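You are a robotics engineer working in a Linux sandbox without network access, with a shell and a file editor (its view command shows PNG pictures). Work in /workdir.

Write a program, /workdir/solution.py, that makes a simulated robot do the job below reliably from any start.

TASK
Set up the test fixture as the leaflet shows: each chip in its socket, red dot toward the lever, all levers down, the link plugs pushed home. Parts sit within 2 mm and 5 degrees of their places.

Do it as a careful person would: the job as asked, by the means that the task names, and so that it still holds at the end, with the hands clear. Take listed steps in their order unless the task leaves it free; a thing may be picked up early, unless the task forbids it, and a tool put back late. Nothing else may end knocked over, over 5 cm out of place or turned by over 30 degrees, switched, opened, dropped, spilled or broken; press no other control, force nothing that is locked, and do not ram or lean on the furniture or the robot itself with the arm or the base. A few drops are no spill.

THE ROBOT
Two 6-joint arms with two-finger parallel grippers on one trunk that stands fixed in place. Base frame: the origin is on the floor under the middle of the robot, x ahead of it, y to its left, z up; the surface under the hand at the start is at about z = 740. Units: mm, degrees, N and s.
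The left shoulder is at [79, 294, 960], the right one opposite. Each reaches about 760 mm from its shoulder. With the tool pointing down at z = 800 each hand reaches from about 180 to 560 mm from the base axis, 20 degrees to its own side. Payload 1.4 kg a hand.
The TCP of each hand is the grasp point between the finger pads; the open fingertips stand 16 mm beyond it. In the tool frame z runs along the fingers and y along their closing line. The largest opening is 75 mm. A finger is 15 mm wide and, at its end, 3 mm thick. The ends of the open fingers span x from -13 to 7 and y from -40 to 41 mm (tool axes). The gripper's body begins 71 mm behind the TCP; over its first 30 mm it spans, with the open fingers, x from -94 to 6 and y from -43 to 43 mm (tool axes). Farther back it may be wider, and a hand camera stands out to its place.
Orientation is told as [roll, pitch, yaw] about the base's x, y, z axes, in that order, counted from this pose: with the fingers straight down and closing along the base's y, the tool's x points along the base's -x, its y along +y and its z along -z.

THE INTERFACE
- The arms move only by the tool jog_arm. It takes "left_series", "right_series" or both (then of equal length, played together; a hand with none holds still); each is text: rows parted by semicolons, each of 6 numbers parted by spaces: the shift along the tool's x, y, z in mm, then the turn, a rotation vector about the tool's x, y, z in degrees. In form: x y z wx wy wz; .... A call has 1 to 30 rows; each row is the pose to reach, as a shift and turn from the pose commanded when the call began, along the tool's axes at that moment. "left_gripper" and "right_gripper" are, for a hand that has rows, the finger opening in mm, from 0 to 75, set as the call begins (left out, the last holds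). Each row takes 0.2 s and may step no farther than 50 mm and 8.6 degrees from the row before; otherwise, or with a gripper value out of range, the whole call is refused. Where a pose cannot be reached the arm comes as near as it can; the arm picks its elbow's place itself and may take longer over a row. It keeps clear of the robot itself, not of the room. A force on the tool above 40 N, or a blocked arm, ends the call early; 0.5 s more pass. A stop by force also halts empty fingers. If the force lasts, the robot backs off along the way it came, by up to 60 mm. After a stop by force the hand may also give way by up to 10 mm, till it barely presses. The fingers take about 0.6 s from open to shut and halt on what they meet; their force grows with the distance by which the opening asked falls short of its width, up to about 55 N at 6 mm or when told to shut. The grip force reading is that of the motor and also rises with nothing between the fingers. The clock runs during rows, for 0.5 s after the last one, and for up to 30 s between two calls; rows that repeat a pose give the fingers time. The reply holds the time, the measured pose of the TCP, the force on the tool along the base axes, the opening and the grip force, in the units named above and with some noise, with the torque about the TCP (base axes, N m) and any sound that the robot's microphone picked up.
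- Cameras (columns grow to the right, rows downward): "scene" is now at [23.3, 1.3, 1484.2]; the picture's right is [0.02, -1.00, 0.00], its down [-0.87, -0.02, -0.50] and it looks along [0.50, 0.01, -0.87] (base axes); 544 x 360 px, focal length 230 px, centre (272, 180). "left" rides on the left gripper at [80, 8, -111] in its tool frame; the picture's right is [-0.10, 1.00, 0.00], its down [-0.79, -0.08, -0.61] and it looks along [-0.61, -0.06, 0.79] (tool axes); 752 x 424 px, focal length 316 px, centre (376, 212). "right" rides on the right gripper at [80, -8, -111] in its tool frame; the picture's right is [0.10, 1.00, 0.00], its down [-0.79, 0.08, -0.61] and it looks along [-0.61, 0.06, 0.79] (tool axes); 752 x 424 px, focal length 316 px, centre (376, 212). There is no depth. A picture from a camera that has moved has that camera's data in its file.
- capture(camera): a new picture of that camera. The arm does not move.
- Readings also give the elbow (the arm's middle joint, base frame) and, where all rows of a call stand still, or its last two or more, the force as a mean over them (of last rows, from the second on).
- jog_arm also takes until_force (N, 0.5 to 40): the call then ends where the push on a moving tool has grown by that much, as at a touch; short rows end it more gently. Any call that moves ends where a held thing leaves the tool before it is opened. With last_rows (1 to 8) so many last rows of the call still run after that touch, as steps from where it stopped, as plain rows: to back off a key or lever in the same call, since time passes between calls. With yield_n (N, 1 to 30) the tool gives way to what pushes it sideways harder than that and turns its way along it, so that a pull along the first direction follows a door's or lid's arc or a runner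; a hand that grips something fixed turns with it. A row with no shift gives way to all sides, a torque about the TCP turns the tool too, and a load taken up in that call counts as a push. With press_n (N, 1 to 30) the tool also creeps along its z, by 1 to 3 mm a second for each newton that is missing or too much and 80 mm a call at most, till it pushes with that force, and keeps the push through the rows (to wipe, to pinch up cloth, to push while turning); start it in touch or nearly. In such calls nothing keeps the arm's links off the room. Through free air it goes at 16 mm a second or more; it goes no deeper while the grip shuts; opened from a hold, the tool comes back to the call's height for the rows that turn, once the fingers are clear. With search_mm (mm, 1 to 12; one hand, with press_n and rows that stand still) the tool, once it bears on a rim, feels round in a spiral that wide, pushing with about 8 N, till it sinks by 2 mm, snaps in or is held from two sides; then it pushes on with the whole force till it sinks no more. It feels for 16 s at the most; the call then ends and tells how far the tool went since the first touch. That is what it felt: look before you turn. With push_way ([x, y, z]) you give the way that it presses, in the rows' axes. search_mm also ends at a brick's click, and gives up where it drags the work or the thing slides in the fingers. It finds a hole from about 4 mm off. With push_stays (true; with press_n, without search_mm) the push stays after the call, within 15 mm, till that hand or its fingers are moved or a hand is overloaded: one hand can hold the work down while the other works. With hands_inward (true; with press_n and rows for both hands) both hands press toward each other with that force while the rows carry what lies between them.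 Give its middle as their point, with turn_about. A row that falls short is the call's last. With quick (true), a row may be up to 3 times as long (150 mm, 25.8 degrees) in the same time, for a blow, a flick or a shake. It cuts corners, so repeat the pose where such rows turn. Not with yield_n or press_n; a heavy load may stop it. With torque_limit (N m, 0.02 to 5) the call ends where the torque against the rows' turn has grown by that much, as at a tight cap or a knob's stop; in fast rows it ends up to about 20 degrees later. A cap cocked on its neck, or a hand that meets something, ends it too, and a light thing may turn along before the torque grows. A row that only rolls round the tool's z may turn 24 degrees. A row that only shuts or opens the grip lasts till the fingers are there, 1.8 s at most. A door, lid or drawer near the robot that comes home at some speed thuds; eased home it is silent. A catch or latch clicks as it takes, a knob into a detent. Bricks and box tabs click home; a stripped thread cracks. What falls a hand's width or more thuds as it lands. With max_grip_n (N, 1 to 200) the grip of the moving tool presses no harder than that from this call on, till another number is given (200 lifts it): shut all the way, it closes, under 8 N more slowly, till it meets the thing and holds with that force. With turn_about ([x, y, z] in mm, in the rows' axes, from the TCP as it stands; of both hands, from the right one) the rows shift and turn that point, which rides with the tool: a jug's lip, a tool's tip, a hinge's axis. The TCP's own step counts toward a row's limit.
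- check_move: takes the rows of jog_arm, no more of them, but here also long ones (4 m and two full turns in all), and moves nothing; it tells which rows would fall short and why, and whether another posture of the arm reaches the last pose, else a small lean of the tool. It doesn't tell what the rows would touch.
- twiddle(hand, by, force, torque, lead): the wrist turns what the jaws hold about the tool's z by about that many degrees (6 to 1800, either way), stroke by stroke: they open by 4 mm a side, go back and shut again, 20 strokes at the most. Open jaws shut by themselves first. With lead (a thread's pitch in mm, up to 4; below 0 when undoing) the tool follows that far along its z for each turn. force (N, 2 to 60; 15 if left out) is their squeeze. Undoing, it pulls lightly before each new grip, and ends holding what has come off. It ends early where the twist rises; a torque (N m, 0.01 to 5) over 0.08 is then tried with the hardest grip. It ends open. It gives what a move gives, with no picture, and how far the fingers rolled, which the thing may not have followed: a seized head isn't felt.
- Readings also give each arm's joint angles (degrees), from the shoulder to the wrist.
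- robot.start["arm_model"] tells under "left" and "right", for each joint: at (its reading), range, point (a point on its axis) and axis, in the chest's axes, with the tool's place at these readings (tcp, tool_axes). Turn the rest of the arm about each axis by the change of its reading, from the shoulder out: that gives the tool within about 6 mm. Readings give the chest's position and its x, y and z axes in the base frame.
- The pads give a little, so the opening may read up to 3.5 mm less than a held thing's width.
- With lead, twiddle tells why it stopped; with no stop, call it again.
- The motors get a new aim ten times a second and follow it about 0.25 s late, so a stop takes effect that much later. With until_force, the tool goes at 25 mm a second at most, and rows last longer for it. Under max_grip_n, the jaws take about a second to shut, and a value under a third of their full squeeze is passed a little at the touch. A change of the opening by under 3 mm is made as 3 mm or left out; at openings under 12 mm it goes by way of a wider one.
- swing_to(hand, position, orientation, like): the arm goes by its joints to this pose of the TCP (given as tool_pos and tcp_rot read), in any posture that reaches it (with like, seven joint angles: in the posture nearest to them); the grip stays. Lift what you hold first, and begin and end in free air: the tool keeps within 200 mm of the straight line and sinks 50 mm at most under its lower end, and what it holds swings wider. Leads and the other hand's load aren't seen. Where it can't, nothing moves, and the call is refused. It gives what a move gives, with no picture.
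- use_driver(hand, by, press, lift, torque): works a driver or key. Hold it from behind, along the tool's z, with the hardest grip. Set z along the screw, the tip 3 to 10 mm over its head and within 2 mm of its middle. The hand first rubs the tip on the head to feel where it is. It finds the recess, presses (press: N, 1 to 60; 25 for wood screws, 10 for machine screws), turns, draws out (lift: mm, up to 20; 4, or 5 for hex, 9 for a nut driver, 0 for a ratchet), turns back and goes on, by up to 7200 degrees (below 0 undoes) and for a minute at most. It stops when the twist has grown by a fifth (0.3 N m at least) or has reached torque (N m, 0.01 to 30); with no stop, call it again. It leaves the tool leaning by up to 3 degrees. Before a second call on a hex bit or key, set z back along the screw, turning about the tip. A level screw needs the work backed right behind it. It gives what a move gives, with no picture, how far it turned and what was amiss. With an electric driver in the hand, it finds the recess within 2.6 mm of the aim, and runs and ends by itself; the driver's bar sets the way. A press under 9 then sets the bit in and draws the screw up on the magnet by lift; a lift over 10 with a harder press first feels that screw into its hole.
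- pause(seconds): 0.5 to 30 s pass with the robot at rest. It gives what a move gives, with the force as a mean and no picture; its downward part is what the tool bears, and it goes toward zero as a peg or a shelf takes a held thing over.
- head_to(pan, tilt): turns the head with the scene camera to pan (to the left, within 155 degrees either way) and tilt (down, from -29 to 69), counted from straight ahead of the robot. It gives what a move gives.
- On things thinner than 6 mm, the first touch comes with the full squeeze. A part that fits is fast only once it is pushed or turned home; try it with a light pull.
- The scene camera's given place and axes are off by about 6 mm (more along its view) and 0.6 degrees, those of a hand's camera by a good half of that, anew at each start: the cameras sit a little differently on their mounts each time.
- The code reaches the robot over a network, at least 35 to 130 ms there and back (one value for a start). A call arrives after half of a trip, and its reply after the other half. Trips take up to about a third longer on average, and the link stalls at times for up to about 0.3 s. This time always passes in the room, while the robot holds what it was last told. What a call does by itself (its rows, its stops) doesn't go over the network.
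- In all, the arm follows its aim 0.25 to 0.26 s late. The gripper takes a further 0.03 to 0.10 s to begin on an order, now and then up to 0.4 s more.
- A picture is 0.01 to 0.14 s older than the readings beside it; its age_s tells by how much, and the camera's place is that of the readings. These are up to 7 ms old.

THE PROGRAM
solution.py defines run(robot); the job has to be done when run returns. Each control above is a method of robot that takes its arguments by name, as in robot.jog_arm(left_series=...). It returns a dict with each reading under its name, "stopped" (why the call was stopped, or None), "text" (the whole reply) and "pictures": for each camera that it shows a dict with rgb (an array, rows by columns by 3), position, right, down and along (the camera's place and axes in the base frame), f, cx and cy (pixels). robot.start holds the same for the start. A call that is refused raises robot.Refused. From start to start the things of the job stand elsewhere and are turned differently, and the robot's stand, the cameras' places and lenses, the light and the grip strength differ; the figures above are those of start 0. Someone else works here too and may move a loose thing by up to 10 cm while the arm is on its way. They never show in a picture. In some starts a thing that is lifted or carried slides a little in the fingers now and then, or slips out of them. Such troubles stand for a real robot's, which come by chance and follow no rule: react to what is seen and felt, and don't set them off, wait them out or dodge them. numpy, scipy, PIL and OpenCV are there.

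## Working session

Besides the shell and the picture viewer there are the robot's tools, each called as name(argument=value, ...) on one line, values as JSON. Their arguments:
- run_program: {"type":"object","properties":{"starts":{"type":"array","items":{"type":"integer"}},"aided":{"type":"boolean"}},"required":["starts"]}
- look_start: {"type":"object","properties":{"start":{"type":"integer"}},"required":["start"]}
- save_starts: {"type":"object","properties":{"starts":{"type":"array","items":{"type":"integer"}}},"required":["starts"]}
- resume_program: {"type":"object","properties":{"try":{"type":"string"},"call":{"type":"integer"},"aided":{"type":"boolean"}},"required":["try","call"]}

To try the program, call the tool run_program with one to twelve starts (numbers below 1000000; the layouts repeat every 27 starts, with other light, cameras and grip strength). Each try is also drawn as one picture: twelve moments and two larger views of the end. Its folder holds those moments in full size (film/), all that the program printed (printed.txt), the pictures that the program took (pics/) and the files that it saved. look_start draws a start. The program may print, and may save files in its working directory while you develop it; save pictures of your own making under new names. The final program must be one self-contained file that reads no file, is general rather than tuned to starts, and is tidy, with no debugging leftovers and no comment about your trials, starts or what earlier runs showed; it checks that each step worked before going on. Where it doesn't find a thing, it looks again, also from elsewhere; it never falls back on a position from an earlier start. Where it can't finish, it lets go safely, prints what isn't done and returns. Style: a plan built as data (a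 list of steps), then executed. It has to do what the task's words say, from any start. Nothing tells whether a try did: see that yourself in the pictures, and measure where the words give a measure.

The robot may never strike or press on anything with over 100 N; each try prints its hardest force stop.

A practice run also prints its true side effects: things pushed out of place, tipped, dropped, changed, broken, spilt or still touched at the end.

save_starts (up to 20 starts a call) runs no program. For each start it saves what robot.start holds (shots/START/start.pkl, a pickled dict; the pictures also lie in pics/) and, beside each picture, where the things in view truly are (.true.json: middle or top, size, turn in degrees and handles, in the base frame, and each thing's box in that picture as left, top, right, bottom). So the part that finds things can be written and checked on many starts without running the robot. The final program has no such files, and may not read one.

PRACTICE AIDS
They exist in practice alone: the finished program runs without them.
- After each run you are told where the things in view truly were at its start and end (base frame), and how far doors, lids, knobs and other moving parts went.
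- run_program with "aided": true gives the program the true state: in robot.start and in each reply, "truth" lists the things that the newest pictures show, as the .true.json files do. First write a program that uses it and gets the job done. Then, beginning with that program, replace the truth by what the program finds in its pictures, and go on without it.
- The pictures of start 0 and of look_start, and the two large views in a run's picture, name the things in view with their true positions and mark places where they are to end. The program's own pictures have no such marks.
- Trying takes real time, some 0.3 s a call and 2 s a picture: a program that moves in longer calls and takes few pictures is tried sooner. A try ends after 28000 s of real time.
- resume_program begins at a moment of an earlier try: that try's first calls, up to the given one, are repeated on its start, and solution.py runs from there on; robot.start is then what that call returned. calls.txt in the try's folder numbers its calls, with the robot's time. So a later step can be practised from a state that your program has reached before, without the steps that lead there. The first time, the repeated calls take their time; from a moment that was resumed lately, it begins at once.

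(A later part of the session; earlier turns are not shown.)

```bash
cd /workdir && cat src/60_handling.py
```

```text
# ---------------------------------------------------------------- finding things

def over_board(bench, point, margin=0.):
    return (abs(carry(inv(bench.fixture), [point])[0, :2]) < [WALL_X + margin, WALL_Y + margin]).all()


def take_stock(bench, view, Kind, on_board=False, colours=None):
    """Enter the loose things of a kind that a view shows on the table, or on the fixture."""
    unhidden = view.open.copy()
    for thing in bench.things:
        if thing.home is not None:
            view.hide(carry(thing.pose, box(*thing.bounds)))
    if not on_board:
        view.hide(carry(bench.fixture, box(*BASE)))
    placed = [thing.colour for thing in bench.things if type(thing) is Kind and thing.home is not None]
    colours = colours or [colour for colour, count in Kind.stock.items() if count > placed.count(colour)]
    for seen in Kind.spot(view, colours, BOARD + 12 if on_board else np.mean(Kind.levels)):
        if on_board == over_board(bench, lying(seen)[:3, 3]):
            bench.things = [thing for thing in bench.things if not (
                type(thing) is Kind and thing.home is None and
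                (apart(thing.pose, seen.pose) < 14 or Kind.stock[seen.colour] == 1 and thing.colour == seen.colour))] + [seen]
    view.open = unhidden


def search(bench, Kind, colour, near=None):
    """The known loose things of that kind and colour. Looks first near a point, if one is given,
    and then over the table and the fixture, from two sides, till there is one."""
    stops = carry(bench.fixture, patch((-150, 0, 150), (-420, -240, -80, 80, 240, 420), TABLE - BOARD))
    first = carry(bench.fixture, [Kind.likely])[0] if near is None else np.r_[near[:2], TABLE]
    stops = [first] + sorted(stops, key=lambda stop: norm(stop - first))
    for count, (aside, point) in enumerate((aside, point) for aside in (0, 50, -50) for point in stops):
        if bench.loose(Kind, colour) and (near is None or count):
            return bench.loose(Kind, colour)
        view = bench.look_at(point + [0, 0, 15], 230, 72, aside)
        if view:
            take_stock(bench, view, Kind)
            if over_board(bench, point, 40) and (near is not None or aside):
                take_stock(bench, view, Kind, True)
    raise Missing(f'no {colour} {Kind.kind} is in sight')


def unhidden(bench, thing, X):
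    """The thing's shape, without what the fixture hides of it at about the pose X."""
    M, boxes = inv(bench.fixture) @ X, [BASE] + bench.on_board(thing)

    def shape(eye):
        rows = thing.shape(eye)
        return rows[~behind(carry(M, [eye])[0], carry(M, rows[:, :3]), boxes)]
    return shape


def find_again(bench, view, thing):
    """Bring a lying thing's pose up to date from a view. One view tells its distance poorly,
    so its height is drawn toward that of what it lies on."""
    X = lying(thing)
    height = min(thing.levels, key=lambda z: abs(z - X[2, 3]))
    if slope(X) < 5 and abs(height - X[2, 3]) < 6:
        X = level(*X[:2, 3], height, heading(X))
    guess = X @ thing.flat
    shape, poses = unhidden(bench, thing, guess), pose(grid((14, 1), (14, 1), (0, 1))) @ guess
    outline = in_sight(view, shape, guess)
    best = poses[match(view, outline, poses, 1.5).argmax()] if len(outline) else guess
    for start, rise, tilt in ((guess, .8, .5), (best, .8, .5), (guess, 4, 6)):
        fit = Fit([view], shape, guess, (6, 6, max(rise, 2 * (not view.placed)), tilt, tilt, 4), X, start)
        note('  again', fit.share, fit.count, parts(inv(X) @ fit.pose @ inv(thing.flat)), fit.pose[:3, 3], view.placed)  #dev
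        if fit.convinces(.72, 30):
            thing.pose = fit.pose
            return
    bench.lose(thing)
    raise Trouble(f'the {thing.colour} {thing.kind} is not where it was')


def inspect(bench, plug):
    """Look at a plug from two sides: how it lies, and what stands about it."""
    views, point = [], lying(plug)[:3, 3]
    for aside in (45, -45):
        view = bench.look_at(point, 170, 70, aside, [view.arm for view in views])
        if view:
            views.append(view)
            take_stock(bench, view, Plug, over_board(bench, point), [plug.colour])
    if plug in bench.things:
        bench.lose(plug)
        raise Trouble(f'the {plug.colour} plug is not where it was')
    about = norm(bench.ground.places - point, axis=2) < 45
    bench.ground.bare |= about & ~np.any([bench.unexplained(view) for view in views], 0)
    for seen in bench.loose(Plug, plug.colour):
        seen.inspected = norm(lying(seen)[:3, 3] - point) < 20


# ---------------------------------------------------------------- choosing grasps and places

def strain(arm, G, rise=22.):
    """How awkward it is to be at G and to rise from there; infinite out of reach. With the elbow
    nearly straight, small moves are coarse."""
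    q = arm.joints_for(G)
    room = np.min([joint_room(q), joint_room(arm.joints_for(raised(G, rise))) + 4, 2 - 2 * arm.stretch(q, arm.error)[1]], 0)
    return np.where(room > 1, 20 / (np.maximum(room, 1) + 4) + (np.maximum(55 - q[..., 2], 0) / 13) ** 2, np.inf)


def graspable(thing):
    """The thing's pose, set level unless it clearly leans."""
    X = lying(thing)
    return thing.pose if slope(X) > 6 else level(*X[:3, 3], heading(X)) @ thing.flat


class Routes:
    """The ways to bring a thing to its goal: at once, or set down on the table and taken anew."""

    def __init__(self, bench, thing, goal):
        self.bench, self.thing, self.goal = bench, thing, goal
        self.heights = bench.heights(thing, thing.clutter)
        self.hands = {arm: hand_points(arm, thing.openings.max()) for arm in bench.arms}
        room = cv2.distanceTransform((self.heights.tight <= TABLE).astype(np.uint8), cv2.DIST_L2, 5) * CELL
        spots = bench.ground.places[::10, ::10][room[::10, ::10] > 38]
        remote = norm(spots - carry(bench.fixture, [(-150, 0, TABLE - BOARD)]), axis=1)
        spots, remote = spots[np.argsort(remote)[:140]], np.sort(remote)[:140]
        self.places = (pose(spots + [0, 0, thing.levels[0] - TABLE])[:, None] @ spin(2, np.arange(0, 360, 15.)) @ thing.flat).reshape(-1, 4, 4)
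        self.finals = [(arm, g, cost + self.direct(arm, g)) for arm in bench.arms
                       for g, cost in zip(thing.grasps[thing.final], thing.grasp_costs[thing.final]) if np.isfinite(self.direct(arm, g))]
        self.next_costs = np.array([strain(arm, self.places @ g) + cost for arm, g, cost in self.finals] + [np.repeat(15 + remote / 20, 24)])
        self.place_costs = 5 + np.repeat(20 / (nearest(room, cells_of(spots)) - 28), 24)

    def direct(self, arm, g):
        return 2 * float(strain(arm, self.goal @ g))

    def staging(self, arm, g):
        """Cost and pose of the best place on the table for the thing when it is held by the grasp g."""
        own = self.place_costs + strain(arm, self.places @ g)
        best = np.argsort(own + self.next_costs.min(0))[:60]
        costs = self.next_costs[:, best]
        for row, (other, final, _) in enumerate(self.finals):
            costs[row] += self.heights.crowding(self.places[best] @ final, self.hands[other])
        costs = own[best] + costs.min(0) + self.heights.crowding(self.places[best] @ g, self.hands[arm])
        return (costs.min(), self.places[best[costs.argmin()]]) if len(best) else (np.inf, None)

    def choose(self):
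        """Cost, arm and number of the best grasp for the thing where it lies."""
        thing, options = self.thing, []
        poses = graspable(thing) @ thing.grasps
        for arm in self.bench.arms:
            costs = strain(arm, poses) + thing.grasp_costs
            for G in self.bench.misses:
                costs += 4 * (norm(parts(inv(G) @ poses), axis=1) < 15)
            for opening in np.unique(thing.openings):
                some = (thing.openings == opening) & np.isfinite(costs)
                if some.any():
                    costs[some] += self.heights.crowding(poses[some], hand_points(arm, opening))
            for k in set(np.argsort(costs)[:4]) | set(np.flatnonzero(thing.final)):
                if np.isfinite(costs[k]):
                    onward = self.direct(arm, thing.grasps[k]) if thing.final[k] else np.inf
                    options.append((costs[k] + (onward if np.isfinite(onward) else self.staging(arm, thing.grasps[k])[0]), arm, k))
        return min(options, key=lambda option: option[0], default=(np.inf, None, None))


# ---------------------------------------------------------------- taking and setting down

SIGHT_LINE = shift(*PAD) @ spin(1, -33.5)       # at the pads, z along the camera's ray to them


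def lowest_view(bench, arm, thing, G):
    """From how far over the grasp G the hand's camera still sees a thing past the fixture."""
    for rise in range(thing.hover, 82, 8):
        eye = (inv(thing.pose) @ bench.above(arm, G, rise) @ arm.mount)[:3, 3]
        if len(unhidden(bench, thing, thing.pose)(eye)) > .8 * len(thing.shape(eye)):
            return rise
    return 80


def take(bench, arm, thing, k):
    """Close in on a thing by eye, grip it with the grasp k and lift it."""
    g, planned = thing.grasps[k], thing.pose
    rise = lowest_view(bench, arm, thing, graspable(thing) @ g)
    opening = min(thing.openings[k], thing.widest_on_board if over_board(bench, planned[:3, 3]) else 75)
    bench.travel(arm, bench.above(arm, graspable(thing) @ g, max(rise, thing.hover + 15)), opening)
    for _ in range(4):
        find_again(bench, bench.look(arm), thing)
        if apart(thing.pose, planned) > 15 or norm(parts(inv(planned) @ thing.pose)[3:]) > 14:
            raise Trouble(f'the {thing.colour} {thing.kind} has been moved')
        G = graspable(thing) @ g
        if apart(bench.above(arm, G, rise), arm.pose) < 2.5:
            break
        arm.glide(bench.above(arm, G, rise), 8)
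    bench.misses.append(G)
    arm.glide(G, 4)
    arm.settle(G, within=thing.care, tries=3)
    keep('mark', 'grasp'); arm.view()  #dev
    arm.grip(0, thing.squeeze, 6)
    note('  gripped', arm.opening, rise)  #dev
    if arm.opening > thing.widest_grip:
        arm.grip(opening + 3)
        raise Trouble(f'the fingers have met something beside the {thing.colour} {thing.kind}')
    arm.load, arm.grasp, arm.hold = thing, k, inv(arm.pose) @ thing.pose
    arm.glide(bench.above(arm, arm.pose, 22), 5)
    check_hold(bench, arm, bench.look(arm))
    bench.misses.pop()


def squared(hold):
    """A hold as the pads' squeeze makes it: square to them and midway between them."""
    across = hold[:3, 1] * np.sign(hold[1, 1])
    X = shift(*hold[:3, 3] * [1, 0, 1]) @ pose(turn=np.degrees(np.arccos(min(across[1], 1))) * unit(np.cross(across, [0, 1, 0])))
    return X @ shift(*-hold[:3, 3]) @ hold


def check_hold(bench, arm, view):
    """Measure how the load sits in the fingers. The picture tells little along the camera's ray."""
    thing, G = arm.load, arm.pose
    if arm.opening < .55 * thing.width:
        raise Trouble(f'the {thing.colour} {thing.kind} is not in the hand')
    square = abs(arm.opening - thing.width + 1) < 2.2 and abs(arm.hold[1, 1]) > .7
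    guess, about = G @ (squared(arm.hold) if square else arm.hold), G @ SIGHT_LINE
    doubt, shape = (3, .7, .3, 1, thing.turn_doubt, 1) if square else (4, 3, 3, 6, 6, 6), unhidden(bench, thing, guess)
    fit, outline = Fit([view], shape, guess, doubt, about), in_sight(view, shape, guess)
    if fit.share < .6 and len(outline):
        tries = grid((10, 2), (9 * int(thing.turn_doubt), 4.5))
        poses = about @ pose(tries[:, :1] * [1, 0, 0], tries[:, 1:] * [0, 1, 0]) @ inv(about) @ guess
        slid = poses[(match(view, outline, poses, 1.2) - .15 * norm(tries * [1, .3], axis=1)).argmax()]
        other = Fit([view], shape, slid, doubt, about, reaches=(5, 4, 3, 2))
        fit = other if other.share > .7 and other.count > 1.2 * fit.count else fit
    note('  hold', fit.share, fit.count, parts(inv(about) @ fit.pose @ inv(guess) @ about), arm.opening, 'pad', carry(inv(fit.pose) @ G, [PAD])[0], slope(inv(fit.pose) @ G @ DOWN))  #dev
    arm.hold = inv(G) @ (fit.pose if fit.share > .45 else guess)
    thing.pose = G @ arm.hold


def let_go(bench, arm, opening):
    thing = arm.load
    thing.pose, arm.load = arm.pose @ arm.hold, None
    arm.grip(opening)
    arm.glide(bench.above(arm, arm.pose, thing.hover + 12), 5)


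def table_grasp(arm):
    """The grasp that rests the load on the table with the hand tilted as when it took it."""
    thing = arm.load
    G = thing.flat @ thing.grasps[arm.grasp]
    X = G @ arm.hold
    lowest = min(carry(X, box(*thing.bounds))[:, 2].min(), carry(G, patch((-5.3, 6), (-20, 20), TIP[2]))[:, 2].min())
    X = X @ inv(thing.flat)
    return inv(level(*X[:2, 3], lowest + thing.levels[0] - TABLE, heading(X)) @ thing.flat) @ G


def set_down(bench, arm, goal):
    """Lay the load on a bare spot from which it can go on to its goal."""
    thing = arm.load
    for _ in range(4):
        cost, place = Routes(bench, thing, goal).staging(arm, table_grasp(arm))
        if not np.isfinite(cost):
            bench.survey_front(arm)
            continue
        note('stage', cost, place[:3, 3], heading(place @ inv(thing.flat)))  #dev
        bench.travel(arm, raised(place @ table_grasp(arm), 24))
        view = bench.look(arm)
        check_hold(bench, arm, view)
        taken = bench.unexplained(view) & (norm(bench.ground.places - (place @ inv(thing.flat))[:3, 3], axis=2) < 36)
        note('  taken', taken.sum())  #dev
        if taken.sum() < 25:
            arm.glide(raised(place @ table_grasp(arm), 4), 6)
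            arm.glide(raised(place @ table_grasp(arm), -1.5), 2)
            let_go(bench, arm, arm.opening + 12)
            thing.pose = place
            return find_again(bench, bench.look(arm), thing)
        bench.ground.bare &= ~taken
    raise Trouble(f'there is no room to set the {thing.colour} {thing.kind} down')


def recover(bench):
    """After a trouble: lift the hand that was at work, and see whether it still holds its load."""
    for arm in bench.arms:
        try:
            if not arm.parked:
                arm.glide(bench.above(arm, arm.pose, 20), 6)
            if arm.load:
                check_hold(bench, arm, bench.look(arm))
        except Trouble:
            if arm.load and arm.opening < .55 * arm.load.width:
                arm.load.pose = arm.pose @ arm.hold
                bench.lose(arm.load)
                arm.load = None


def empty_hands(bench):
    """Lay whatever a hand still holds on the table, or else on what is right below it."""
    for arm in bench.arms:
        with suppress(Trouble):
            if arm.load:
                set_down(bench, arm, bench.fixture)
        with suppress(Trouble):
            if arm.load:
                corners, heights = carry(arm.pose @ arm.hold, box(*arm.load.bounds)), bench.heights(arm.load)
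                arm.glide(raised(arm.pose, -min((corners[:, 2] - heights.under(corners)).min(),
                                                heights.clearance(arm.pose, hand_points(arm, arm.opening)))), 5)
                let_go(bench, arm, arm.opening + 12)


def pick_up(bench, Kind, colour, goal):
    """Take a thing of that kind and colour by the best route to the goal; gives the arm that has it."""
    near, bench.lost_at = bench.lost_at, None
    things = search(bench, Kind, colour, near)
    if Kind is Plug and not things[0].inspected:
        inspect(bench, things[0])
        things = search(bench, Kind, colour)
    options = [(*Routes(bench, thing, goal).choose(), thing) for thing in things]
    cost, arm, k, thing = min(options, key=lambda option: option[0] - 20 * over_board(bench, option[3].pose[:3, 3]))
    note('route', colour, cost, arm and arm.side, k, lying(thing)[:3, 3], heading(lying(thing)))  #dev
    if not np.isfinite(cost):
        bench.lose(thing)
        raise Trouble(f'no hand reaches the {colour} {Kind.kind}')
    take(bench, arm, thing, k)
    return arm


def bring(bench, Kind, colour, goal, put_in):
    """Bring a thing to its goal, over the table where need be. put_in(arm) tells whether it is there."""
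    trouble, refusals = Trouble(f'the {colour} {Kind.kind} does not go in'), 0
    for _ in range(12):
        try:
            arm = next((arm for arm in bench.arms if arm.load), None) or pick_up(bench, Kind, colour, goal)
            thing = arm.load
            if refusals < 2 and Kind.final[arm.grasp] and np.isfinite(strain(arm, goal @ inv(arm.hold))):
                refusals += 1
                if put_in(arm):
                    return
            else:
                refusals = 0
                set_down(bench, arm, goal)
        except Missing:
            raise
        except Trouble as error:
            note('TROUBLE', error)  #dev
            trouble = error
            recover(bench)
    raise trouble
```

```bash
cd /workdir && cat src/37_things.py
```

```text
# ---------------------------------------------------------------- the loose parts
# Each kind lists its grasps as tool poses in its own frame, with a cost and a finger opening.

def patch(xs, ys, z=0.):
    return np.array([(x, y, z) for x in xs for y in ys], float)


TIP = np.array([.5, 0, 15.6])       # the middle of the fingertips' ends
PAD = np.array([-1.5, 0, 9.5])      # the middle of what the pads touch of a plug


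def pointing(pitch=0., yaw=0., lean=0.):
    """A tool orientation; a pitch below zero points the fingers ahead."""
    return spin(2, yaw) @ spin(0, lean) @ spin(1, pitch) @ DOWN


def slope(X):
    """Degrees by which a frame's z leans from the vertical."""
    return np.degrees(np.arccos(np.clip(X[2, 2], -1, 1)))


class Chip:
    kind, bounds, width = 'chip', ((-25.5, -8, -CHIP_HEIGHT), (25.5, 8, 0)), CHIP_WIDTH
    flat, levels = np.eye(4), (TABLE + CHIP_HEIGHT, TABLE + 19)     # on the table, on the chip rest
    stock, likely = {'white': 2, 'purple': 2, 'grey': 2}, (-55, 290, TABLE - BOARD)
    hover, squeeze, care, turn_doubt = 9, 10, .7, 3
    clutter, widest_grip, widest_on_board = 9, 19.5, 20.5       # wider fingers would straddle a socket
    grasps = np.array([shift(z=abs(pitch) / 22 - 4.3) @ pointing(pitch, yaw) @ shift(*-TIP)
                       for yaw in (0, 180) for pitch in (24, 12, 0, -10, -20, -28, -36)])
    grasp_costs, openings, final = np.tile([2.5, 1.5, .3, 0, .3, .9, 2.2], 2), np.full(14, 27), np.ones(14, bool)

    def __init__(self, colour, X):
        self.colour, self.pose, self.shape = colour, X, chip_shape(colour)
        self.home = None

    @staticmethod
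    def colour_at(view, X):
        body, lid, dot = (view.colour(carry(X, points)) for points in (
            patch((-12, -9, 10, 13, 16, 19, 22), (-4, 0, 4)), patch((-3, 0, 3), (-3, 0, 3)), patch((DOT_X - 1, DOT_X + 1), (-1, 1))))
        if body is None or lid is None or dot is None:
            return None
        if body[0] + body[2] > 2.17 * body[1]:
            return 'purple'
        gold = lid[0] / body[0] - lid[2] / body[2]
        return 'white' if (body[0] / dot[0] - .83) / .17 + (gold - .1) / .12 > 0 else 'grey'

    @staticmethod
    def spot(view, colours, height=TABLE + 15):
        """The chips of these colours that a view shows at about that height, found by their red dots."""
        r, g, b = np.moveaxis(view.soft + 8, 2, 0)
        found = []
        for blob in blobs((r > 1.45 * g) & (r > 1.4 * b) & (r > 90) & (view.open > 0), 3):
            dot = view.on_level(blob, height)
            if not (1.5 < np.ptp(dot, axis=0).max() < 11 and norm(dot[0] - view.camera[:3, 3]) < 420):
                continue
            poses = shift(*dot.mean(0)) @ spin(2, np.arange(0, 360, 3.)) @ shift(-DOT_X)
            scores = [match(view, chip_shape(colour)((0, 0, 1)), poses, 1.2) for colour in CHIP_LOOKS]
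            colour, X = list(CHIP_LOOKS)[np.argmax(np.max(scores, 1))], poses[np.max(scores, 0).argmax()]
            for tilt in (1, 1, 12):
                fit = Fit([view], chip_shape(colour), X, (8, 8, 8, tilt, tilt, 4), reaches=(4, 3, 2, 2))
                before, colour, X = colour, Chip.colour_at(view, fit.pose), fit.pose
                if colour is None or colour == before and fit.share > .85:
                    break
            note('chip', colour, fit.share, fit.count, X[:3, 3], heading(X))  #dev
            if colour in colours and fit.share > .7 and fit.count > 55:
                found.append(Chip(colour, X))
        return found


LYING = shift(-PLUG_TALL / 2) @ spin(1, 90)         # a plug on its side, about its body's middle, pins toward -x


def plug_grasps():
    """Across the plug's width, also askew or, to gain reach, scantily; or along it with one finger between
    the pins. Only one is final: with any other the hand could not hold the plug upright over its jack."""
    rows = []
    for pitch in (30, 22, 12, 0, -12, -22, -30, -36, -41, -46):
        for yaw in (0, 14, -14, 28, -28, 90, 102, 78):
            along = yaw > 45
            opening = {0: 41, 14: 45, 28: 48}.get(abs(yaw), 38)
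            for flip in (0, 180) if pitch < -20 or not along else ():
                for lean, scant in ((0, 0), (12, 0), (-12, 0)) + ((0, 1), (8, 1), (-8, 1)) * (pitch < -20 and not along):
                    final = pitch == 30 and yaw == flip == lean == 0
                    G = (spin(2, yaw + flip) @ shift(4 * final - 6 * scant) @ pointing(pitch, 0, lean)
                         @ shift(*-(np.array([3, 0, 14]) if along else PAD)))
                    lowest = carry(G, patch((-5.3, 6), (-opening / 2, opening / 2), TIP[2]))[:, 2].min()
                    cost = .04 * abs(abs(yaw) - 90 * along) + 2.5 * (along + scant) + .1 * abs(lean) + (pitch / 40) ** 2
                    rows.append((inv(LYING) @ raised(G, 2 + 2.5 * (along + scant) - PLUG_THICK / 2 - lowest), cost, opening, final))
    return map(np.array, zip(*rows))


class Plug:
    kind, bounds, width = 'plug', ((-6.5, -15, -PIN_LENGTH), (6.5, 15, PLUG_TALL)), PLUG_WIDE
    flat, levels = LYING, (TABLE + PLUG_THICK / 2,)
    stock, likely = dict.fromkeys(PLUG_LOOKS, 1), (-40, -250, TABLE - BOARD)
    hover, squeeze, care, turn_doubt = 16, 40, 1.2, .5
    clutter, widest_grip, widest_on_board = 24, 45, 75
    grasps, grasp_costs, openings, final = plug_grasps()

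    def __init__(self, colour, X):
        self.colour, self.pose, self.shape = colour, X, plug_shape(colour)
        self.home, self.inspected = None, False

    @staticmethod
    def masks(rgb):
        r, g, b = np.moveaxis(rgb + 8, -1, 0)
        return {'red': (r > 1.5 * g) & (r > 1.5 * b), 'yellow': (r > 1.4 * b) & (g > 1.25 * b) & (r > g) & (r < 1.45 * g),
                'blue': (b > 2.1 * r) & (b > 1.35 * g), 'white': (np.minimum(r, b) > .85 * np.maximum(r, b)) & (r > 150) & (g < 1.15 * r)}

    @staticmethod
    def spot(view, colours, height=TABLE + PLUG_THICK / 2):
        """The plugs of these colours that a view shows lying at about that height."""
        places = grid((400, 2), (400, 2)).reshape(401, 401, 2) + view.on_level(view.centre, height)[:2]
        places = np.dstack([places, np.full((401, 401), height + 1.5)])
        pixels = view.pixels(places)
        clear = (nearest(view.open, pixels) > 0) & (norm(places - view.camera[:3, 3], axis=2) < 420)
        masks, found = Plug.masks(sample(view.soft, pixels)), []
        tries = grid((6, 3), (6, 3), (177, 6))
        for colour in colours:
            mask, shape, fits = (masks[colour] & clear).astype(np.float32), plug_shape(colour), []
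            merit = cv2.blur(mask, (11, 11)) - 1.5 * cv2.blur(mask, (35, 35))
            for _ in range(4):
                v, u = np.unravel_index(merit.argmax(), merit.shape)
                if merit[v, u] < .25:
                    break
                cv2.circle(merit, (int(u), int(v)), 14, -1, -1)
                poses = shift(*places[v, u, :2], height) @ pose(tries * [1, 1, 0], tries * [0, 0, 1]) @ LYING
                scores = np.zeros(len(poses))
                for yaw in np.arange(-165, 180, 30):
                    some = abs(tries[:, 2] - yaw) <= 15
                    eye = (inv(level(*places[v, u], yaw) @ LYING) @ view.camera)[:3, 3]
                    scores[some] = match(view, shape(eye), poses[some], 1.5)
                for _ in range(3):
                    X = poses[scores.argmax()]
                    scores[abs(wrap(tries[:, 2] - tries[scores.argmax(), 2])) < 40] = -99
                    fit = Fit([view], shape, X, (6, 6, 3, 3, 3, 6), X @ inv(LYING), reaches=(5, 4, 3, 2))
                    inner = view.colour(carry(fit.pose, patch((-3, 3), (-9, 0, 9), 13)))
                    if inner is not None and Plug.masks(inner)[colour]:
                        fits.append(fit)
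            best = max(fits, key=lambda fit: fit.share * fit.count, default=None)
            if best: note('plug', colour, best.share, best.count, (best.pose @ inv(LYING))[:3, 3], heading(best.pose @ inv(LYING)))  #dev
            if best and best.convinces(.68, 40):
                found.append(Plug(colour, best.pose))
        return found


def lying(thing):
    """The thing's frame that is level while it lies flat."""
    return thing.pose @ inv(thing.flat)
```

```bash
cd /workdir && cat src/50_bench.py
```

```text
# ---------------------------------------------------------------- the bench: what stands where

CELL, CORNER, CELLS = 2., np.array([-100., -900.]), (560, 900)
VIEW_SPOTS = np.array([(0, -.2), (0, -.45), (.4, -.35), (-.4, -.35), (.75, -.15), (-.75, -.15)])     # clear of the fingers


def cells_of(points):
    return (points[..., 1::-1] - CORNER[::-1]) / CELL


def hand_points(arm, opening):
    """Points spread over the hand, and which of them belong to the fingertips."""
    steps = np.linspace(0, 1, 9)[:, None, None, None]
    solids = gripper_parts(opening) + [carry(arm.mount, CAMERA), np.array([(0, 0, -112), carry(arm.mount, [(0, 0, -12)])[0]])]
    points = np.vstack([(c[:, None] + steps * (c - c[:, None])).reshape(-1, 3) for c in solids])
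    corners = np.vstack(solids)
    spacing = np.where(points[:, 2:] > -12, 3., 11.)
    points = np.vstack([corners, points[np.unique(np.floor(points / spacing) + spacing / 100, axis=0, return_index=True)[1]]])
    return points, points[:, 2] > -12


class Heights:
    """How high things stand all over the table."""

    def __init__(self, ground):
        self.tight = ground
        self.wide = None

    def add(self, X, low, high):
        corners = carry(X, box(low, high))
        hull = cv2.convexHull(np.rint(cells_of(corners) * 16).astype(np.int32))
        (u, v), (w, h) = np.maximum(hull[:, 0].min(0) // 16 - 1, 0), np.ptp(hull[:, 0], axis=0) // 16 + 4
        window = self.tight[v:v + h, u:u + w]
        if window.size:
            patch = cv2.fillConvexPoly(np.zeros_like(window), hull - np.int32([16 * u, 16 * v]), float(corners[:, 2].max()), 8, 4)
            np.maximum(window, patch, out=window)

    def under(self, points):
        return nearest(self.tight, cells_of(points))

    def gaps(self, G, hand):
        """Heights of the fingertips' points, and of the hand's other points, over whatever is below them."""
        if self.wide is None:
            self.wide = cv2.dilate(self.tight, cv2.getStructuringElement(cv2.MORPH_ELLIPSE, (7, 7)))
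        points, tips = hand
        P, Q = carry(G, points[tips]), carry(G, points[~tips])
        return P[..., 2] - self.under(P), Q[..., 2] - nearest(self.wide, cells_of(Q))

    def clearance(self, G, hand):
        return np.concatenate(self.gaps(G, hand), -1).min(-1)

    def crowding(self, G, hand):
        """A cost for how deep the hand at G is in what stands about."""
        tips, rest = self.gaps(G, hand)
        return 8 * (tips < -1).any(-1) + 60 * np.clip(-1 - tips, 0, 10).mean(-1) + 3 * np.clip(4 - rest.min(-1), 0, None)


class Ground:
    """Where the pictures have shown the bare table."""

    def __init__(self):
        self.places = np.dstack([np.moveaxis(np.indices(CELLS), 0, 2) * CELL + CORNER, np.full(CELLS, TABLE)])
        self.bare = np.zeros(CELLS, bool)

    def survey(self, view):
        """Which cells this view shows, and which of them are bare."""
        r, g, b = np.moveaxis(np.log(view.soft + 4), 2, 0)
        bluish = (b - r > .12) & (b - r < .62) & (g - r > .3 * (b - r)) & (g - r < .85 * (b - r)) & (b > 3.6)
        if bluish.any():
            bluish &= b - r > .5 * np.median((b - r)[bluish])
        pixels, way = view.pixels(self.places), self.places - view.camera[:3, 3]
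        seen = (nearest(view.open, pixels) > 0) & (norm(way, axis=2) < np.minimum(-2.6 * way[..., 2], 1.9 * view.f))
        return seen, seen & nearest(bluish, pixels)

    def take_in(self, view):
        sure = cv2.erode(self.survey(view)[1].astype(np.uint8), np.ones((3, 3) if view.placed else (11, 11)))
        self.bare |= cv2.dilate(sure, np.ones((3, 3))) > 0

    def heights(self, fixture, clutter):
        """Whatever is not bare stands as high as clutter; wide parts behind the fixture rise like the leaflet."""
        wide = cv2.morphologyEx((~self.bare).astype(np.uint8), cv2.MORPH_OPEN, np.ones((31, 31))) > 0
        back = (self.places - fixture[:3, 3]) @ fixture[:3, 0]
        return (TABLE + np.where(wide, np.clip(1.4 * (back - 125), clutter, 270), clutter * ~self.bare)).astype(np.float32)


def spot_fixture(view):
    """The fixture's pose in a picture from afar, or None."""
    r, g, b = np.moveaxis(view.soft + 8, 2, 0)
    green = (g > 1.25 * r) & (g > 1.06 * b) & (g > 35)
    fits = []
    for blob in blobs(cv2.morphologyEx(green.astype(np.uint8), cv2.MORPH_CLOSE, np.ones((5, 5))), 300)[:4]:
        (x, y), (a, b), angle = cv2.minAreaRect(view.on_level(blob, BOARD)[:, :2].astype(np.float32))
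        if not (120 < min(a, b) < 230 and 230 < max(a, b) < 380):
            continue
        yaw = angle + 90 * (a > b)
        guess = level(x, y, BOARD, yaw + 180 * (abs(wrap(yaw - np.degrees(np.arctan2(y, x)))) > 90))
        tries = grid((15, 3), (36, 3), (6, 1.5))
        poses = guess @ pose(tries * [1, 1, 0], tries * [0, 0, 1])
        best = poses[match(view, in_sight(view, fixture_shape, guess)[::2], poses, 1.).argmax()]
        fits.append(Fit([view], fixture_shape, best, (10, 10, 5, .5, .5, 3), reaches=(3, 2, 2), small=False))
        note('fixture', fits[-1].share, fits[-1].pose[:3, 3], heading(fits[-1].pose))  #dev
    best = max(fits, key=lambda fit: fit.share, default=None)
    return level(*best.pose[:2, 3], BOARD, heading(best.pose)) if best and best.share > .45 else None


class Bench:
    def __init__(self, robot):
        self.robot = robot
        self.arms = [Arm(robot, side) for side in SIDES]
        self.fixture = None
        self.ground = Ground()
        self.things, self.levers_down = [], set()
        self.lost_at, self.misses = None, []        # where a thing was last lost; grasps that failed

    def loose(self, Kind, colour):
        return [thing for thing in self.things if (type(thing), thing.colour, thing.home) == (Kind, colour, None)]

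    def lose(self, thing):
        self.things = [other for other in self.things if other is not thing]
        self.lost_at = thing.pose[:3, 3]

    def on_board(self, but=None):
        """Boxes (fixture frame) around the sockets, the levers and whatever has been put in."""
        boxes = SOCKETS + [((-84, y + 8, 0), (-55, y + 18, 12)) if k in self.levers_down else ((-61, y + 8, 0), (-51, y + 18, 37))
                           for k, y in enumerate(STATIONS)]
        for thing in self.things:
            if thing is not but and thing.home is not None:
                corners = carry(inv(self.fixture) @ thing.pose, box(*thing.bounds))
                boxes.append((corners.min(0), corners.max(0)))
        return boxes

    def other(self, arm):
        return self.arms[arm is self.arms[0]]

    def heights(self, but=None, clutter=24):
        heights = Heights(self.ground.heights(self.fixture, clutter))
        for bounds in [BASE] + self.on_board():
            heights.add(self.fixture, *bounds)
        for thing in self.things:
            if thing is not but and thing.home is None:
                heights.add(thing.pose, *thing.bounds)
        return heights

    def unexplained(self, view):
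        """The cells where a view shows neither the table nor anything known."""
        unhidden = view.open.copy()
        for X, bounds in [(self.fixture, bounds) for bounds in [BASE] + self.on_board()] + [(thing.pose, thing.bounds) for thing in self.things]:
            view.hide(carry(X, box(*np.add(bounds, [[-2.5], [2.5]]))))
        seen, bare = self.ground.survey(view)
        view.open = unhidden
        return cv2.morphologyEx((seen & ~bare).astype(np.uint8), cv2.MORPH_OPEN, np.ones((3, 3))) > 0

    # ---- getting about

    def above(self, arm, G, rise):
        """G lifted, and drawn toward the shoulder as far as the reach demands."""
        inward = unit(np.r_[np.array([60, -300 * arm.s]) - G[:2, 3], 0])
        poses = pose(np.arange(0, 60, 3)[:, None] * inward + [0, 0, rise]) @ G
        room = joint_room(arm.joints_for(poses))
        return poses[(room > 0).argmax() if room.max() > 0 else room.argmax()]

    def travel(self, arm, G, grip=None):
        """Go to G over the top of everything, with the other arm out of the way."""
        if not self.other(arm).parked:
            self.park(self.other(arm))
        self.go(arm, G, grip)

    def go(self, arm, G, grip=None):
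        if arm.lost_track:
            arm.regain()
        points, tips = hand_points(arm, max(arm.opening, grip or 0))
        if arm.load:
            points, tips = np.vstack([points, carry(arm.hold, box(*arm.load.bounds))]), np.r_[tips, np.zeros(8, bool)]
        heights, here = self.heights(arm.load), arm.pose

        def gap(poses):
            return heights.clearance(poses, (points, tips))

        for margin in (25, 45, 70, 100, 140):
            ends = [self.above(arm, X, np.clip(margin - gap(X), 0, margin + 30)) for X in (here, G)]
            a, b = arm.joints_for(np.array(ends))
            path = a + (b - a) * np.linspace(0, 1, 25)[:, None]
            if min(joint_room(a), joint_room(b)) > -4 and gap(arm.pose_at(path)).min() > 16:
                break
        else:
            raise Trouble(f'the {arm.side} arm finds no clear way')
        moved = arm.pose_at(path)
        length = max(norm(np.diff(moved[:, :3, 3], axis=0), axis=1).sum() / (26 if arm.load else 40), abs(b - a).max() / 7)
        ease = (1 - np.cos(np.linspace(0, np.pi, 3 + int(1.5 * length))[1:])) / 2
        rise, fall = (arm.joints_for(between(A, B, int(norm(A[:3, 3] - B[:3, 3]) / 14) + 1)) for A, B in ((here, ends[0]), (ends[1], G)))
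        if grip is not None and abs(grip - arm.opening) > 2:
            if len(rise) > 1:
                arm.follow(rise)
            arm.follow(np.vstack([a + (b - a) * ease[:, None], fall]), grip=grip)
        else:
            arm.follow(np.vstack([rise, a + (b - a) * ease[:, None], fall]))
        if abs(b - a).max() > 8:
            arm.touch_up = np.eye(4)

    def park(self, arm):
        self.go(arm, arm.pose_at(PARKED))
        arm.swing(PARKED)

    def vantage(self, arm, point, distance, elevation=65., aside=0.):
        """Cost and tool pose for a view of a point from about that distance and elevation, and so
        many degrees to the left of the line from the shoulder."""
        toward = arm.bearing(point)
        wanted = (spin(2, toward - aside) @ spin(1, elevation))[:3, 0]
        tries = grid((45, 7.5), (100, 12.5), (44, 22))
        turns = pointing(tries[:, 0], toward + tries[:, 1], tries[:, 2])
        poses, costs = [], []
        for spot in VIEW_SPOTS:
            rays = (turns @ arm.mount)[:, :3, :3] @ unit(np.r_[spot, 1])
            for farther in (1, 1.3):
                poses.append(pose(point - farther * distance * rays - (turns @ arm.mount)[:, :3, 3]) @ turns)
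                costs.append(np.degrees(np.arccos(np.clip(rays @ wanted, -1, 1))) / 8 + 2 * norm(spot - VIEW_SPOTS[0])
                             + 5 * (farther - 1) + abs(tries) @ [0, .01, .025])
        poses, costs = np.concatenate(poses), np.concatenate(costs)
        heights, hand = self.heights(), hand_points(arm, 75)
        for some in np.array_split(np.argsort(costs), 40):
            some = some[arm.reaches(poses[some], 4)]
            some = some[heights.clearance(poses[some], hand) > 30]
            if len(some):
                return costs[some[0]], poses[some[0]]
        return np.inf, None

    def look_at(self, point, distance, elevation=65., aside=0., arms=None):
        """Take a picture of a point with the arm that gets the best view; None if no arm gets near."""
        options = [(*self.vantage(arm, point, distance, elevation, aside), arm) for arm in arms or self.arms if not arm.load]
        cost, G, arm = min(options, key=lambda option: option[0] + 1.5 * option[2].parked)
        if not np.isfinite(cost):
            return None
        self.travel(arm, G, 75)
        return self.look(arm)

    def survey_front(self, arm):
        """Look for bare table in front of the fixture."""
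        for y in (-120, 120):
            cost, G = self.vantage(arm, carry(self.fixture, [(-130, y, TABLE - BOARD)])[0], 260)
            if np.isfinite(cost):
                self.travel(arm, G)
                self.look(arm)

    # ---- finding the fixture

    def scene(self, pan):
        self.robot.head_to(pan=pan, tilt=56)
        picture = self.robot.capture(camera='scene')['pictures']['scene']
        keep('view', 'scene', picture, np.eye(4), camera_of(picture), 0, 0)  #dev
        return View(picture, camera_of(picture))

    def sight(self, arm, view, pressing=False):
        """Correct the arm's pose, and the view's, by the fixture in this view; tells whether much of it shows."""
        boxes, G = self.on_board(), view.camera @ inv(arm.mount)

        def shape(eye):
            return fixture_shape(eye, boxes)

        fit = Fit([view], shape, self.fixture, (3, 3, 3, .4, .4, .4), G, small=False)
        outline = in_sight(view, shape, self.fixture)
        if fit.share < .8 and len(outline) > 45:
            if len(outline) > 180:
                poses = view.camera @ pose(turn=grid((11, .65), (11, .65), (8, 1.6))) @ inv(view.camera) @ self.fixture
                scores, doubt = match(view, outline[::3], poses, 3), (15, 15, 15, 5, 5, 5)
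            else:
                poses = pose(grid((14, 2), (14, 2), (10, 2))) @ self.fixture
                scores, doubt = match(view, outline[::2], poses, 2), (6, 6, 6, .6, .6, .6)
            for _ in range(4):
                start = poses[scores.argmax()]
                fit = max(fit, Fit([view], shape, self.fixture, doubt, G, start, small=False), key=lambda f: f.share * f.count)
                scores[apart(poses, start) < 1.2 * doubt[0]] = -99
        note('sight', arm.side, fit.share, fit.count, parts(inv(G) @ self.fixture @ inv(fit.pose) @ G), arm.glow)  #dev
        placed = fit.share > .72 and fit.count > 90
        if placed or fit.share > .8 and fit.count > 40:
            G, arm.glow = self.fixture @ inv(fit.pose) @ G, fit.glow if placed else arm.glow
            if not pressing:
                arm.learn(G, fit.information)
            arm.touch_up = G @ inv(arm.model(arm.q, arm.error))
            view.camera = arm.pose @ arm.mount
        return placed

    def look(self, arm, pressing=False):
        """A picture from the arm, placed by the fixture where it shows."""
        view = arm.view()
        unhidden = view.open.copy()
        if arm.load:
            view.hide(carry(arm.pose @ arm.hold, box(*np.add(arm.load.bounds, [[-2], [2]]))))
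        view.arm, view.placed = arm, self.sight(arm, view, pressing)
        if view.placed or len(arm.sightings) > 3:
            self.ground.take_in(view)
        view.open = unhidden
        return view

    def get_bearings(self):
        for arm in self.arms:
            if not arm.find_mount():
                arm.swing(PARKED)
                if not arm.find_mount():
                    raise Trouble(f'the {arm.side} camera does not show its fingers')
            arm.swing(PARKED)
        for pan in (0, 35, -35):
            self.fixture = spot_fixture(self.scene(pan))
            if self.fixture is not None:
                break
        else:
            raise Trouble('the fixture is not in sight')
        for arm in self.arms:
            arm.hub = self.fixture
            for y, distance, elevation, aside in ((50, 290, 62, 0), (90, 230, 62, -40), (0, 230, 38, 20), (110, 210, 55, 60)):
                self.look_at(carry(self.fixture, [(-10, -arm.s * y, 0)])[0], distance, elevation, aside, [arm])
            if not arm.sightings:
                raise Trouble(f'the {arm.side} camera does not find the fixture')
```

```bash
cd /workdir && cat src/40_arm.py; cat dev/o.sh; cat dev/show.py
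```

```text
# ---------------------------------------------------------------- one arm with its camera

FRICTION_BAND = np.array([.2, .65, .2, .2, .2, 0])      # how far each joint trails its command
STIFFNESS = np.array([1.3, 1.2, 1.3, .175, .175, .175])     # N m for each degree that a joint is held back
ERROR_DOUBT = np.r_[[12] * 3, [2.5] * 3, [3.5] * 6, .2, .3, .8, 1, 5]     # of the base, the joints, their sag, the reach
PARKED = np.array([-25., -5, 100, 70, 90, 0])
JOINT_SETS = np.array([[m >> k & 1 for k in range(5)] + [1] for m in range(32)], bool)


class Trouble(Exception):
    """Something did not work out."""


class Missing(Trouble):
    """A thing is nowhere to be seen."""


def camera_of(picture):
    u, _, vt = np.linalg.svd(np.c_[picture['right'], picture['down'], picture['along']])
    camera = shift(*picture['position'])
    camera[:3, :3] = u @ vt
    return camera


class Arm:
    """Moves a soft arm whose readings are off: a model of that error is learnt from the fixture."""

    def __init__(self, robot, side):
        self.robot, self.side, self.s = robot, side, SIDES[side]
        self.read(robot.start)
        self.mount = inv(self.reading) @ camera_of(robot.start['pictures'][side])
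        self.sent, self.aim, self.way = self.q.copy(), self.q.copy(), np.zeros(6)
        self.error, self.hub, self.sightings = np.zeros(len(ERROR_DOUBT)), shift(500, 0, BOARD), []
        self.touch_up = np.eye(4)       # what the latest picture adds to the model
        self.lost_track, self.glow = False, .8
        self.load = self.grasp = self.hold = None       # what the hand holds, by which grasp, and its pose in the tool frame

    def read(self, reply):
        self.reading = shift(*reply[self.side + '_tool_pos'])
        self.reading[:3, :3] = Rotation.from_euler('xyz', reply[self.side + '_tcp_rot'], degrees=True).as_matrix()
        self.reading = self.reading @ DOWN
        q = np.delete(reply[self.side + '_joint angles'], 2)
        places = forward(self.s, q + np.r_[np.zeros((1, 6)), .01 * np.eye(6)])[:, :3, 3]
        J = (places[1:] - places[0]).T / .01
        self.q = q + np.linalg.solve(J.T @ J + np.eye(6), J.T @ (self.reading[:3, 3] - places[0]))
        self.opening = reply[self.side + '_grip_width']
        self.force = np.array(reply[self.side + '_ft_force'])  #dev
        self.heard = str(reply.get('heard'))

    # ---- where the hand truly is

    def base(self, error):
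        return self.hub @ pose(error[:3], error[3:6]) @ inv(self.hub)

    def bend(self, q, error):
        return error[6:12] + np.r_[0, error[12:16], 0] * gravity_torques(self.s, q)

    def stretch(self, q, error):
        """The TCP's pose if the arm were long enough, by how much it is too short for that, and in which direction."""
        frames, base = link_frames(self.s, q + self.bend(q, error)), self.base(error)
        way = (base @ frames[3] - frames[1])[..., :3, 3]
        return base @ frames[-1], norm(way, axis=-1) - UPPER - FORE + error[16], unit(way)

    def model(self, q, error):
        G, short, way = self.stretch(q, error)
        G[..., :3, 3] -= np.logaddexp(0, short)[..., None] * way
        return G

    def pose_at(self, q):
        return self.touch_up @ self.model(q, self.error)

    @property
    def pose(self):
        return self.pose_at(self.q)

    @property
    def parked(self):
        return abs(self.q - PARKED).max() < 5

    def bearing(self, point):
        """The direction in which a point lies from the shoulder."""
        return np.degrees(np.arctan2(point[1] + 300 * self.s, point[0] - 60))

    def joints_for(self, G):
        true = q = backward(self.s, inv(self.touch_up @ self.base(self.error)) @ G)
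        for _ in range(3):
            q = true - self.bend(q, self.error)
        return np.where(true[..., 2:3] > np.degrees(BEND) + 3, q, LOWEST - 9)

    def reaches(self, G, room):
        return joint_room(self.joints_for(G)) >= room

    def learn(self, G, information):
        """Take in that the TCP is truly at G, as far as the information (tool axes) goes."""
        doubt = inv(information + 1e-6 * np.eye(6)) + np.diag([.8, .8, .8, .15, .15, .15]) ** 2
        near = [k for k, seen in enumerate(self.sightings) if abs(seen[0] - self.q).max() < 3]
        if len(near) > 1:
            del self.sightings[near[0]]
        self.sightings.append((self.q.copy(), inv(G), np.linalg.cholesky(inv(doubt)).T))
        q, there, weight = map(np.array, zip(*self.sightings))

        def misses(scaled):
            miss = np.einsum('nij,nj->ni', weight, parts(there @ self.model(q, scaled * ERROR_DOUBT)))
            return np.r_[(miss / (1 + (miss ** 2).sum(1, keepdims=True) / 40) ** .25).ravel(), scaled]

        self.error = least_squares(misses, self.error / ERROR_DOUBT, method='lm', xtol=1e-4).x * ERROR_DOUBT

    # ---- pictures

    def view(self, covered=True):
        picture = self.robot.capture(camera=self.side)['pictures'][self.side]
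        keep('view', self.side, picture, self.pose, self.mount, self.opening, self.q, self.glow)  #dev
        cover = [carry(self.pose, part) for part in gripper_parts(self.opening)] if covered else ()
        return View(picture, self.pose @ self.mount, cover, self.glow if covered else 0)

    def find_mount(self):
        """Measure where the camera sits from the outline of the open fingers."""
        view, outline, G = self.view(False), finger_outline(self.opening), self.pose
        poses = G @ pose(grid(*[(10, 1.25)] * 3))
        fit = Fit([view], lambda eye: outline, G, (3, 3, 3, .3, .3, .3), view.camera,
                  poses[match(view, outline, poses, 2.5).argmax()], (5, 4, 3, 2), False)
        note('mount', self.side, fit.share, parts(inv(fit.pose) @ G))  #dev
        if fit.share > .55:
            self.mount = inv(fit.pose) @ view.camera
        return fit.share > .55

    # ---- motion

    def order(self, control, **arguments):
        try:
            reply = control(**arguments)
        except self.robot.Refused as refusal:
            raise Trouble(f'the {self.side} arm refused: {refusal}')
        self.read(reply)
        if reply['stopped'] or 'out of reach' in reply['text']:
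            self.sent, self.aim, self.lost_track = self.q.copy(), self.q.copy(), True
            raise Trouble(f'the {self.side} arm was stopped: {reply["stopped"] or "it cannot get there"}')

    def swing(self, q):
        """Go through free air to a posture; this also fixes the pose that later rows count from."""
        G = forward(self.s, q)
        self.order(self.robot.swing_to, hand=self.side, position=G[:3, 3].tolist(), like=np.insert(q, 2, 0).tolist(),
                   orientation=Rotation.from_matrix((G @ DOWN)[:3, :3]).as_euler('xyz', degrees=True).tolist())
        self.sent, self.aim, self.touch_up, self.lost_track = q.copy(), q.copy(), np.eye(4), False

    def regain(self):
        """When the pose that the rows count from is unsure: lift the hand and fix that pose anew."""
        with suppress(Trouble):
            self.jog(np.outer(np.arange(1, 11) * 7, np.r_[self.reading[2, :3], 0, 0, 0]))
        self.swing(np.clip(self.q, LOWEST + 8, HIGHEST - 8))

    def send(self, aims, grip=None, squeeze=200):
        """Play joint aims. The last rows rock the wrist roll: the robot's own solver skips steps
        that are too small, and this keeps it working till it has converged."""
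        aims = np.clip(np.array(aims + aims[-1:] * 2), LOWEST - 1, HIGHEST + 1)
        rows = aims.copy()
        rocked = min(4, len(rows))
        rows[-rocked:, 5] += .35 + .7 * (-1.) ** np.arange(rocked, 0, -1)
        steps, last = [], self.sent
        for row in rows:
            d = np.diff(parts(inv(forward(self.s, last)) @ forward(self.s, np.linspace(last, row, 9))), axis=0)
            count = 1 + int(8 * max(norm(d[:, :3], axis=1).max() / 42, norm(d[:, 3:], axis=1).max() / 7.2))
            steps += list(np.linspace(last, row, count + 1)[1:])
            last = row
        extra = {} if grip is None else {self.side + '_gripper': float(grip), 'max_grip_n': squeeze}
        while steps:
            rows = parts(inv(forward(self.s, self.sent)) @ forward(self.s, np.array(steps[:30])))
            count = int(np.cumprod(norm(rows[:, 3:], axis=1) < 100).sum())
            count = count if count == len(steps) else max(1, min(count, len(steps) - 4))
            self.jog(rows[:count], **extra)
            self.sent, self.aim, steps, extra = steps[count - 1], aims[-1], steps[count:], {}

    def jog(self, rows, **options):
        series = '; '.join(' '.join(f'{v:.4f}' for v in row) for row in rows)
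        self.order(self.robot.jog_arm, **{self.side + '_series': series}, **options)

    def follow(self, postures, **grip):
        """Pass through postures, leading each joint by its friction band."""
        if joint_room(postures[-1]) < -1.5 or joint_room(postures).min() < -4:
            raise Trouble(f'the {self.side} arm cannot reach that far')
        aims, last = [], self.q
        for q in postures:
            self.way = np.where(abs(q - last) > .04, np.sign(q - last), self.way)
            aims.append(q + self.way * FRICTION_BAND)
            last = q
        self.send(aims, **grip)
        if abs(self.q - last).max() > 10:
            self.lost_track = True
            raise Trouble(f'the {self.side} arm has not followed')

    def glide(self, G, speed=12., **grip):
        """Straight to G at so many mm a row."""
        d = parts(inv(self.pose) @ G)
        self.follow(self.joints_for(between(self.pose, G, 1 + int(max(norm(d[:3]) / speed, norm(d[3:]) / 4)))), **grip)

    def settle(self, X, at=np.eye(4), within=.6, tries=6, weights=(1, 1, 1, .5, .5, .7)):
        """Bring the frame at (in the tool's) to X. Joints move in little jerks, so each try uses
        as few of them as it can."""
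        weights = np.array(weights, float)
        for attempt in range(tries + 1):
            here = self.pose @ at
            miss = np.r_[X[:3, 3] - here[:3, 3], parts(X @ inv(here))[3:]] * weights
            if attempt == tries or norm(miss[:3]) < within and norm(miss[3:]) < within:
                note('  settled', attempt, miss / weights)  #dev
                return norm(miss[:3]) < within
            moved = self.pose_at(self.q + .01 * np.eye(6)) @ at
            J = (np.c_[moved[:, :3, 3] - here[:3, 3], parts(moved @ inv(here))[:, 3:]] * weights).T / .01
            steps = np.array([np.linalg.lstsq(J * used, miss, rcond=None)[0] for used in JOINT_SETS])
            cost = ((steps @ J.T - miss) ** 2 + JOINT_SETS * np.array([.3, .4, .8, .5, .15, 0]) ** 2 + .5 * steps ** 2).sum(1)
            self.shove(steps[cost.argmin()])

    def shove(self, step, rows=2):
        """Turn the joints by a little; those that stay keep the aims at which they came to rest."""
        moving = abs(step) > .03
        aim = np.where(np.sign(step) == self.way, self.aim + step, self.q + step + .8 * np.sign(step) * FRICTION_BAND)
        aim[5] = self.aim[5] + .7 * step[5]
        self.way = np.where(moving, np.sign(step), self.way)
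        self.send([np.where(moving, aim - step * max(0, 1 - (k + 2) / rows), self.aim) for k in range(rows)])

    def nudge(self, way, rows=3):
        """Shift the tool by a few mm (base axes)."""
        here, there = self.joints_for(np.array([self.pose, shift(*way) @ self.pose]))
        if abs(there - here).max() > 15:
            raise Trouble(f'the {self.side} arm cannot reach that far')
        self.shove(there - here, rows)

    def lean(self, G, force, point, rows=4, rub=np.zeros((0, 3))):
        """Press with a force (N, base axes) at a point of the tool that is held back at G: each
        joint is sent beyond its place by as much as its share of the force demands. Then keep
        that up while going through the shifts of rub."""
        q = self.joints_for(pose(np.r_[np.zeros((1, 3)), rub]) @ G)
        if abs(q - self.q).max() > 15:
            raise Trouble(f'the {self.side} arm cannot bear on that place')
        places = carry(self.pose_at(q[0] + np.r_[np.zeros((1, 6)), .01 * np.eye(6)]), [point])[:, 0]
        aims = q + (places[1:] - places[0]) @ force / np.radians(.01) / 1000 / STIFFNESS
        self.send([*np.linspace(self.aim, aims[0], rows + 1)[1:], *(aims[1:] + np.sign(np.diff(q, axis=0)) * FRICTION_BAND)])

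    def grip(self, opening, squeeze=200, rows=4):
        self.jog(np.zeros((rows, 6)), **{self.side + '_gripper': float(opening), 'max_grip_n': squeeze})


#!/bin/bash
# o.sh RUN a b [exclude-regex]
awk -F'[][]' -v a=$2 -v b=$3 '$2>=a && $2<=b' /workdir/runs/$1/out.txt | grep -v "${4:-sight\|settled}" | sed 's/  */ /g; s/\[ /[/g' | cut -c1-150
import sys; sys.path.insert(0,'/workdir/dev')
from viz import *
run=sys.argv[1]; ns=[int(a) for a in sys.argv[2].split(',')]
s=float(sys.argv[3]) if len(sys.argv)>3 else 2
w,h=(int(a) for a in sys.argv[4].split('x')) if len(sys.argv)>4 else (240,170)
V=[v for v in views(run,ns if len(ns)!=2 else range(ns[0],ns[1]+1)) if v.side!='scene']
ims=[draw(v,s=s,crop=(carry(v.tool,[(0,0,18)])[0],w,h) if w<700 else None) for v in V]
mont(ims,'v/a.png',max(1,int(1500//(w*s))),labels=[f'{v.n} {v.side[0]}' for v in V])
```

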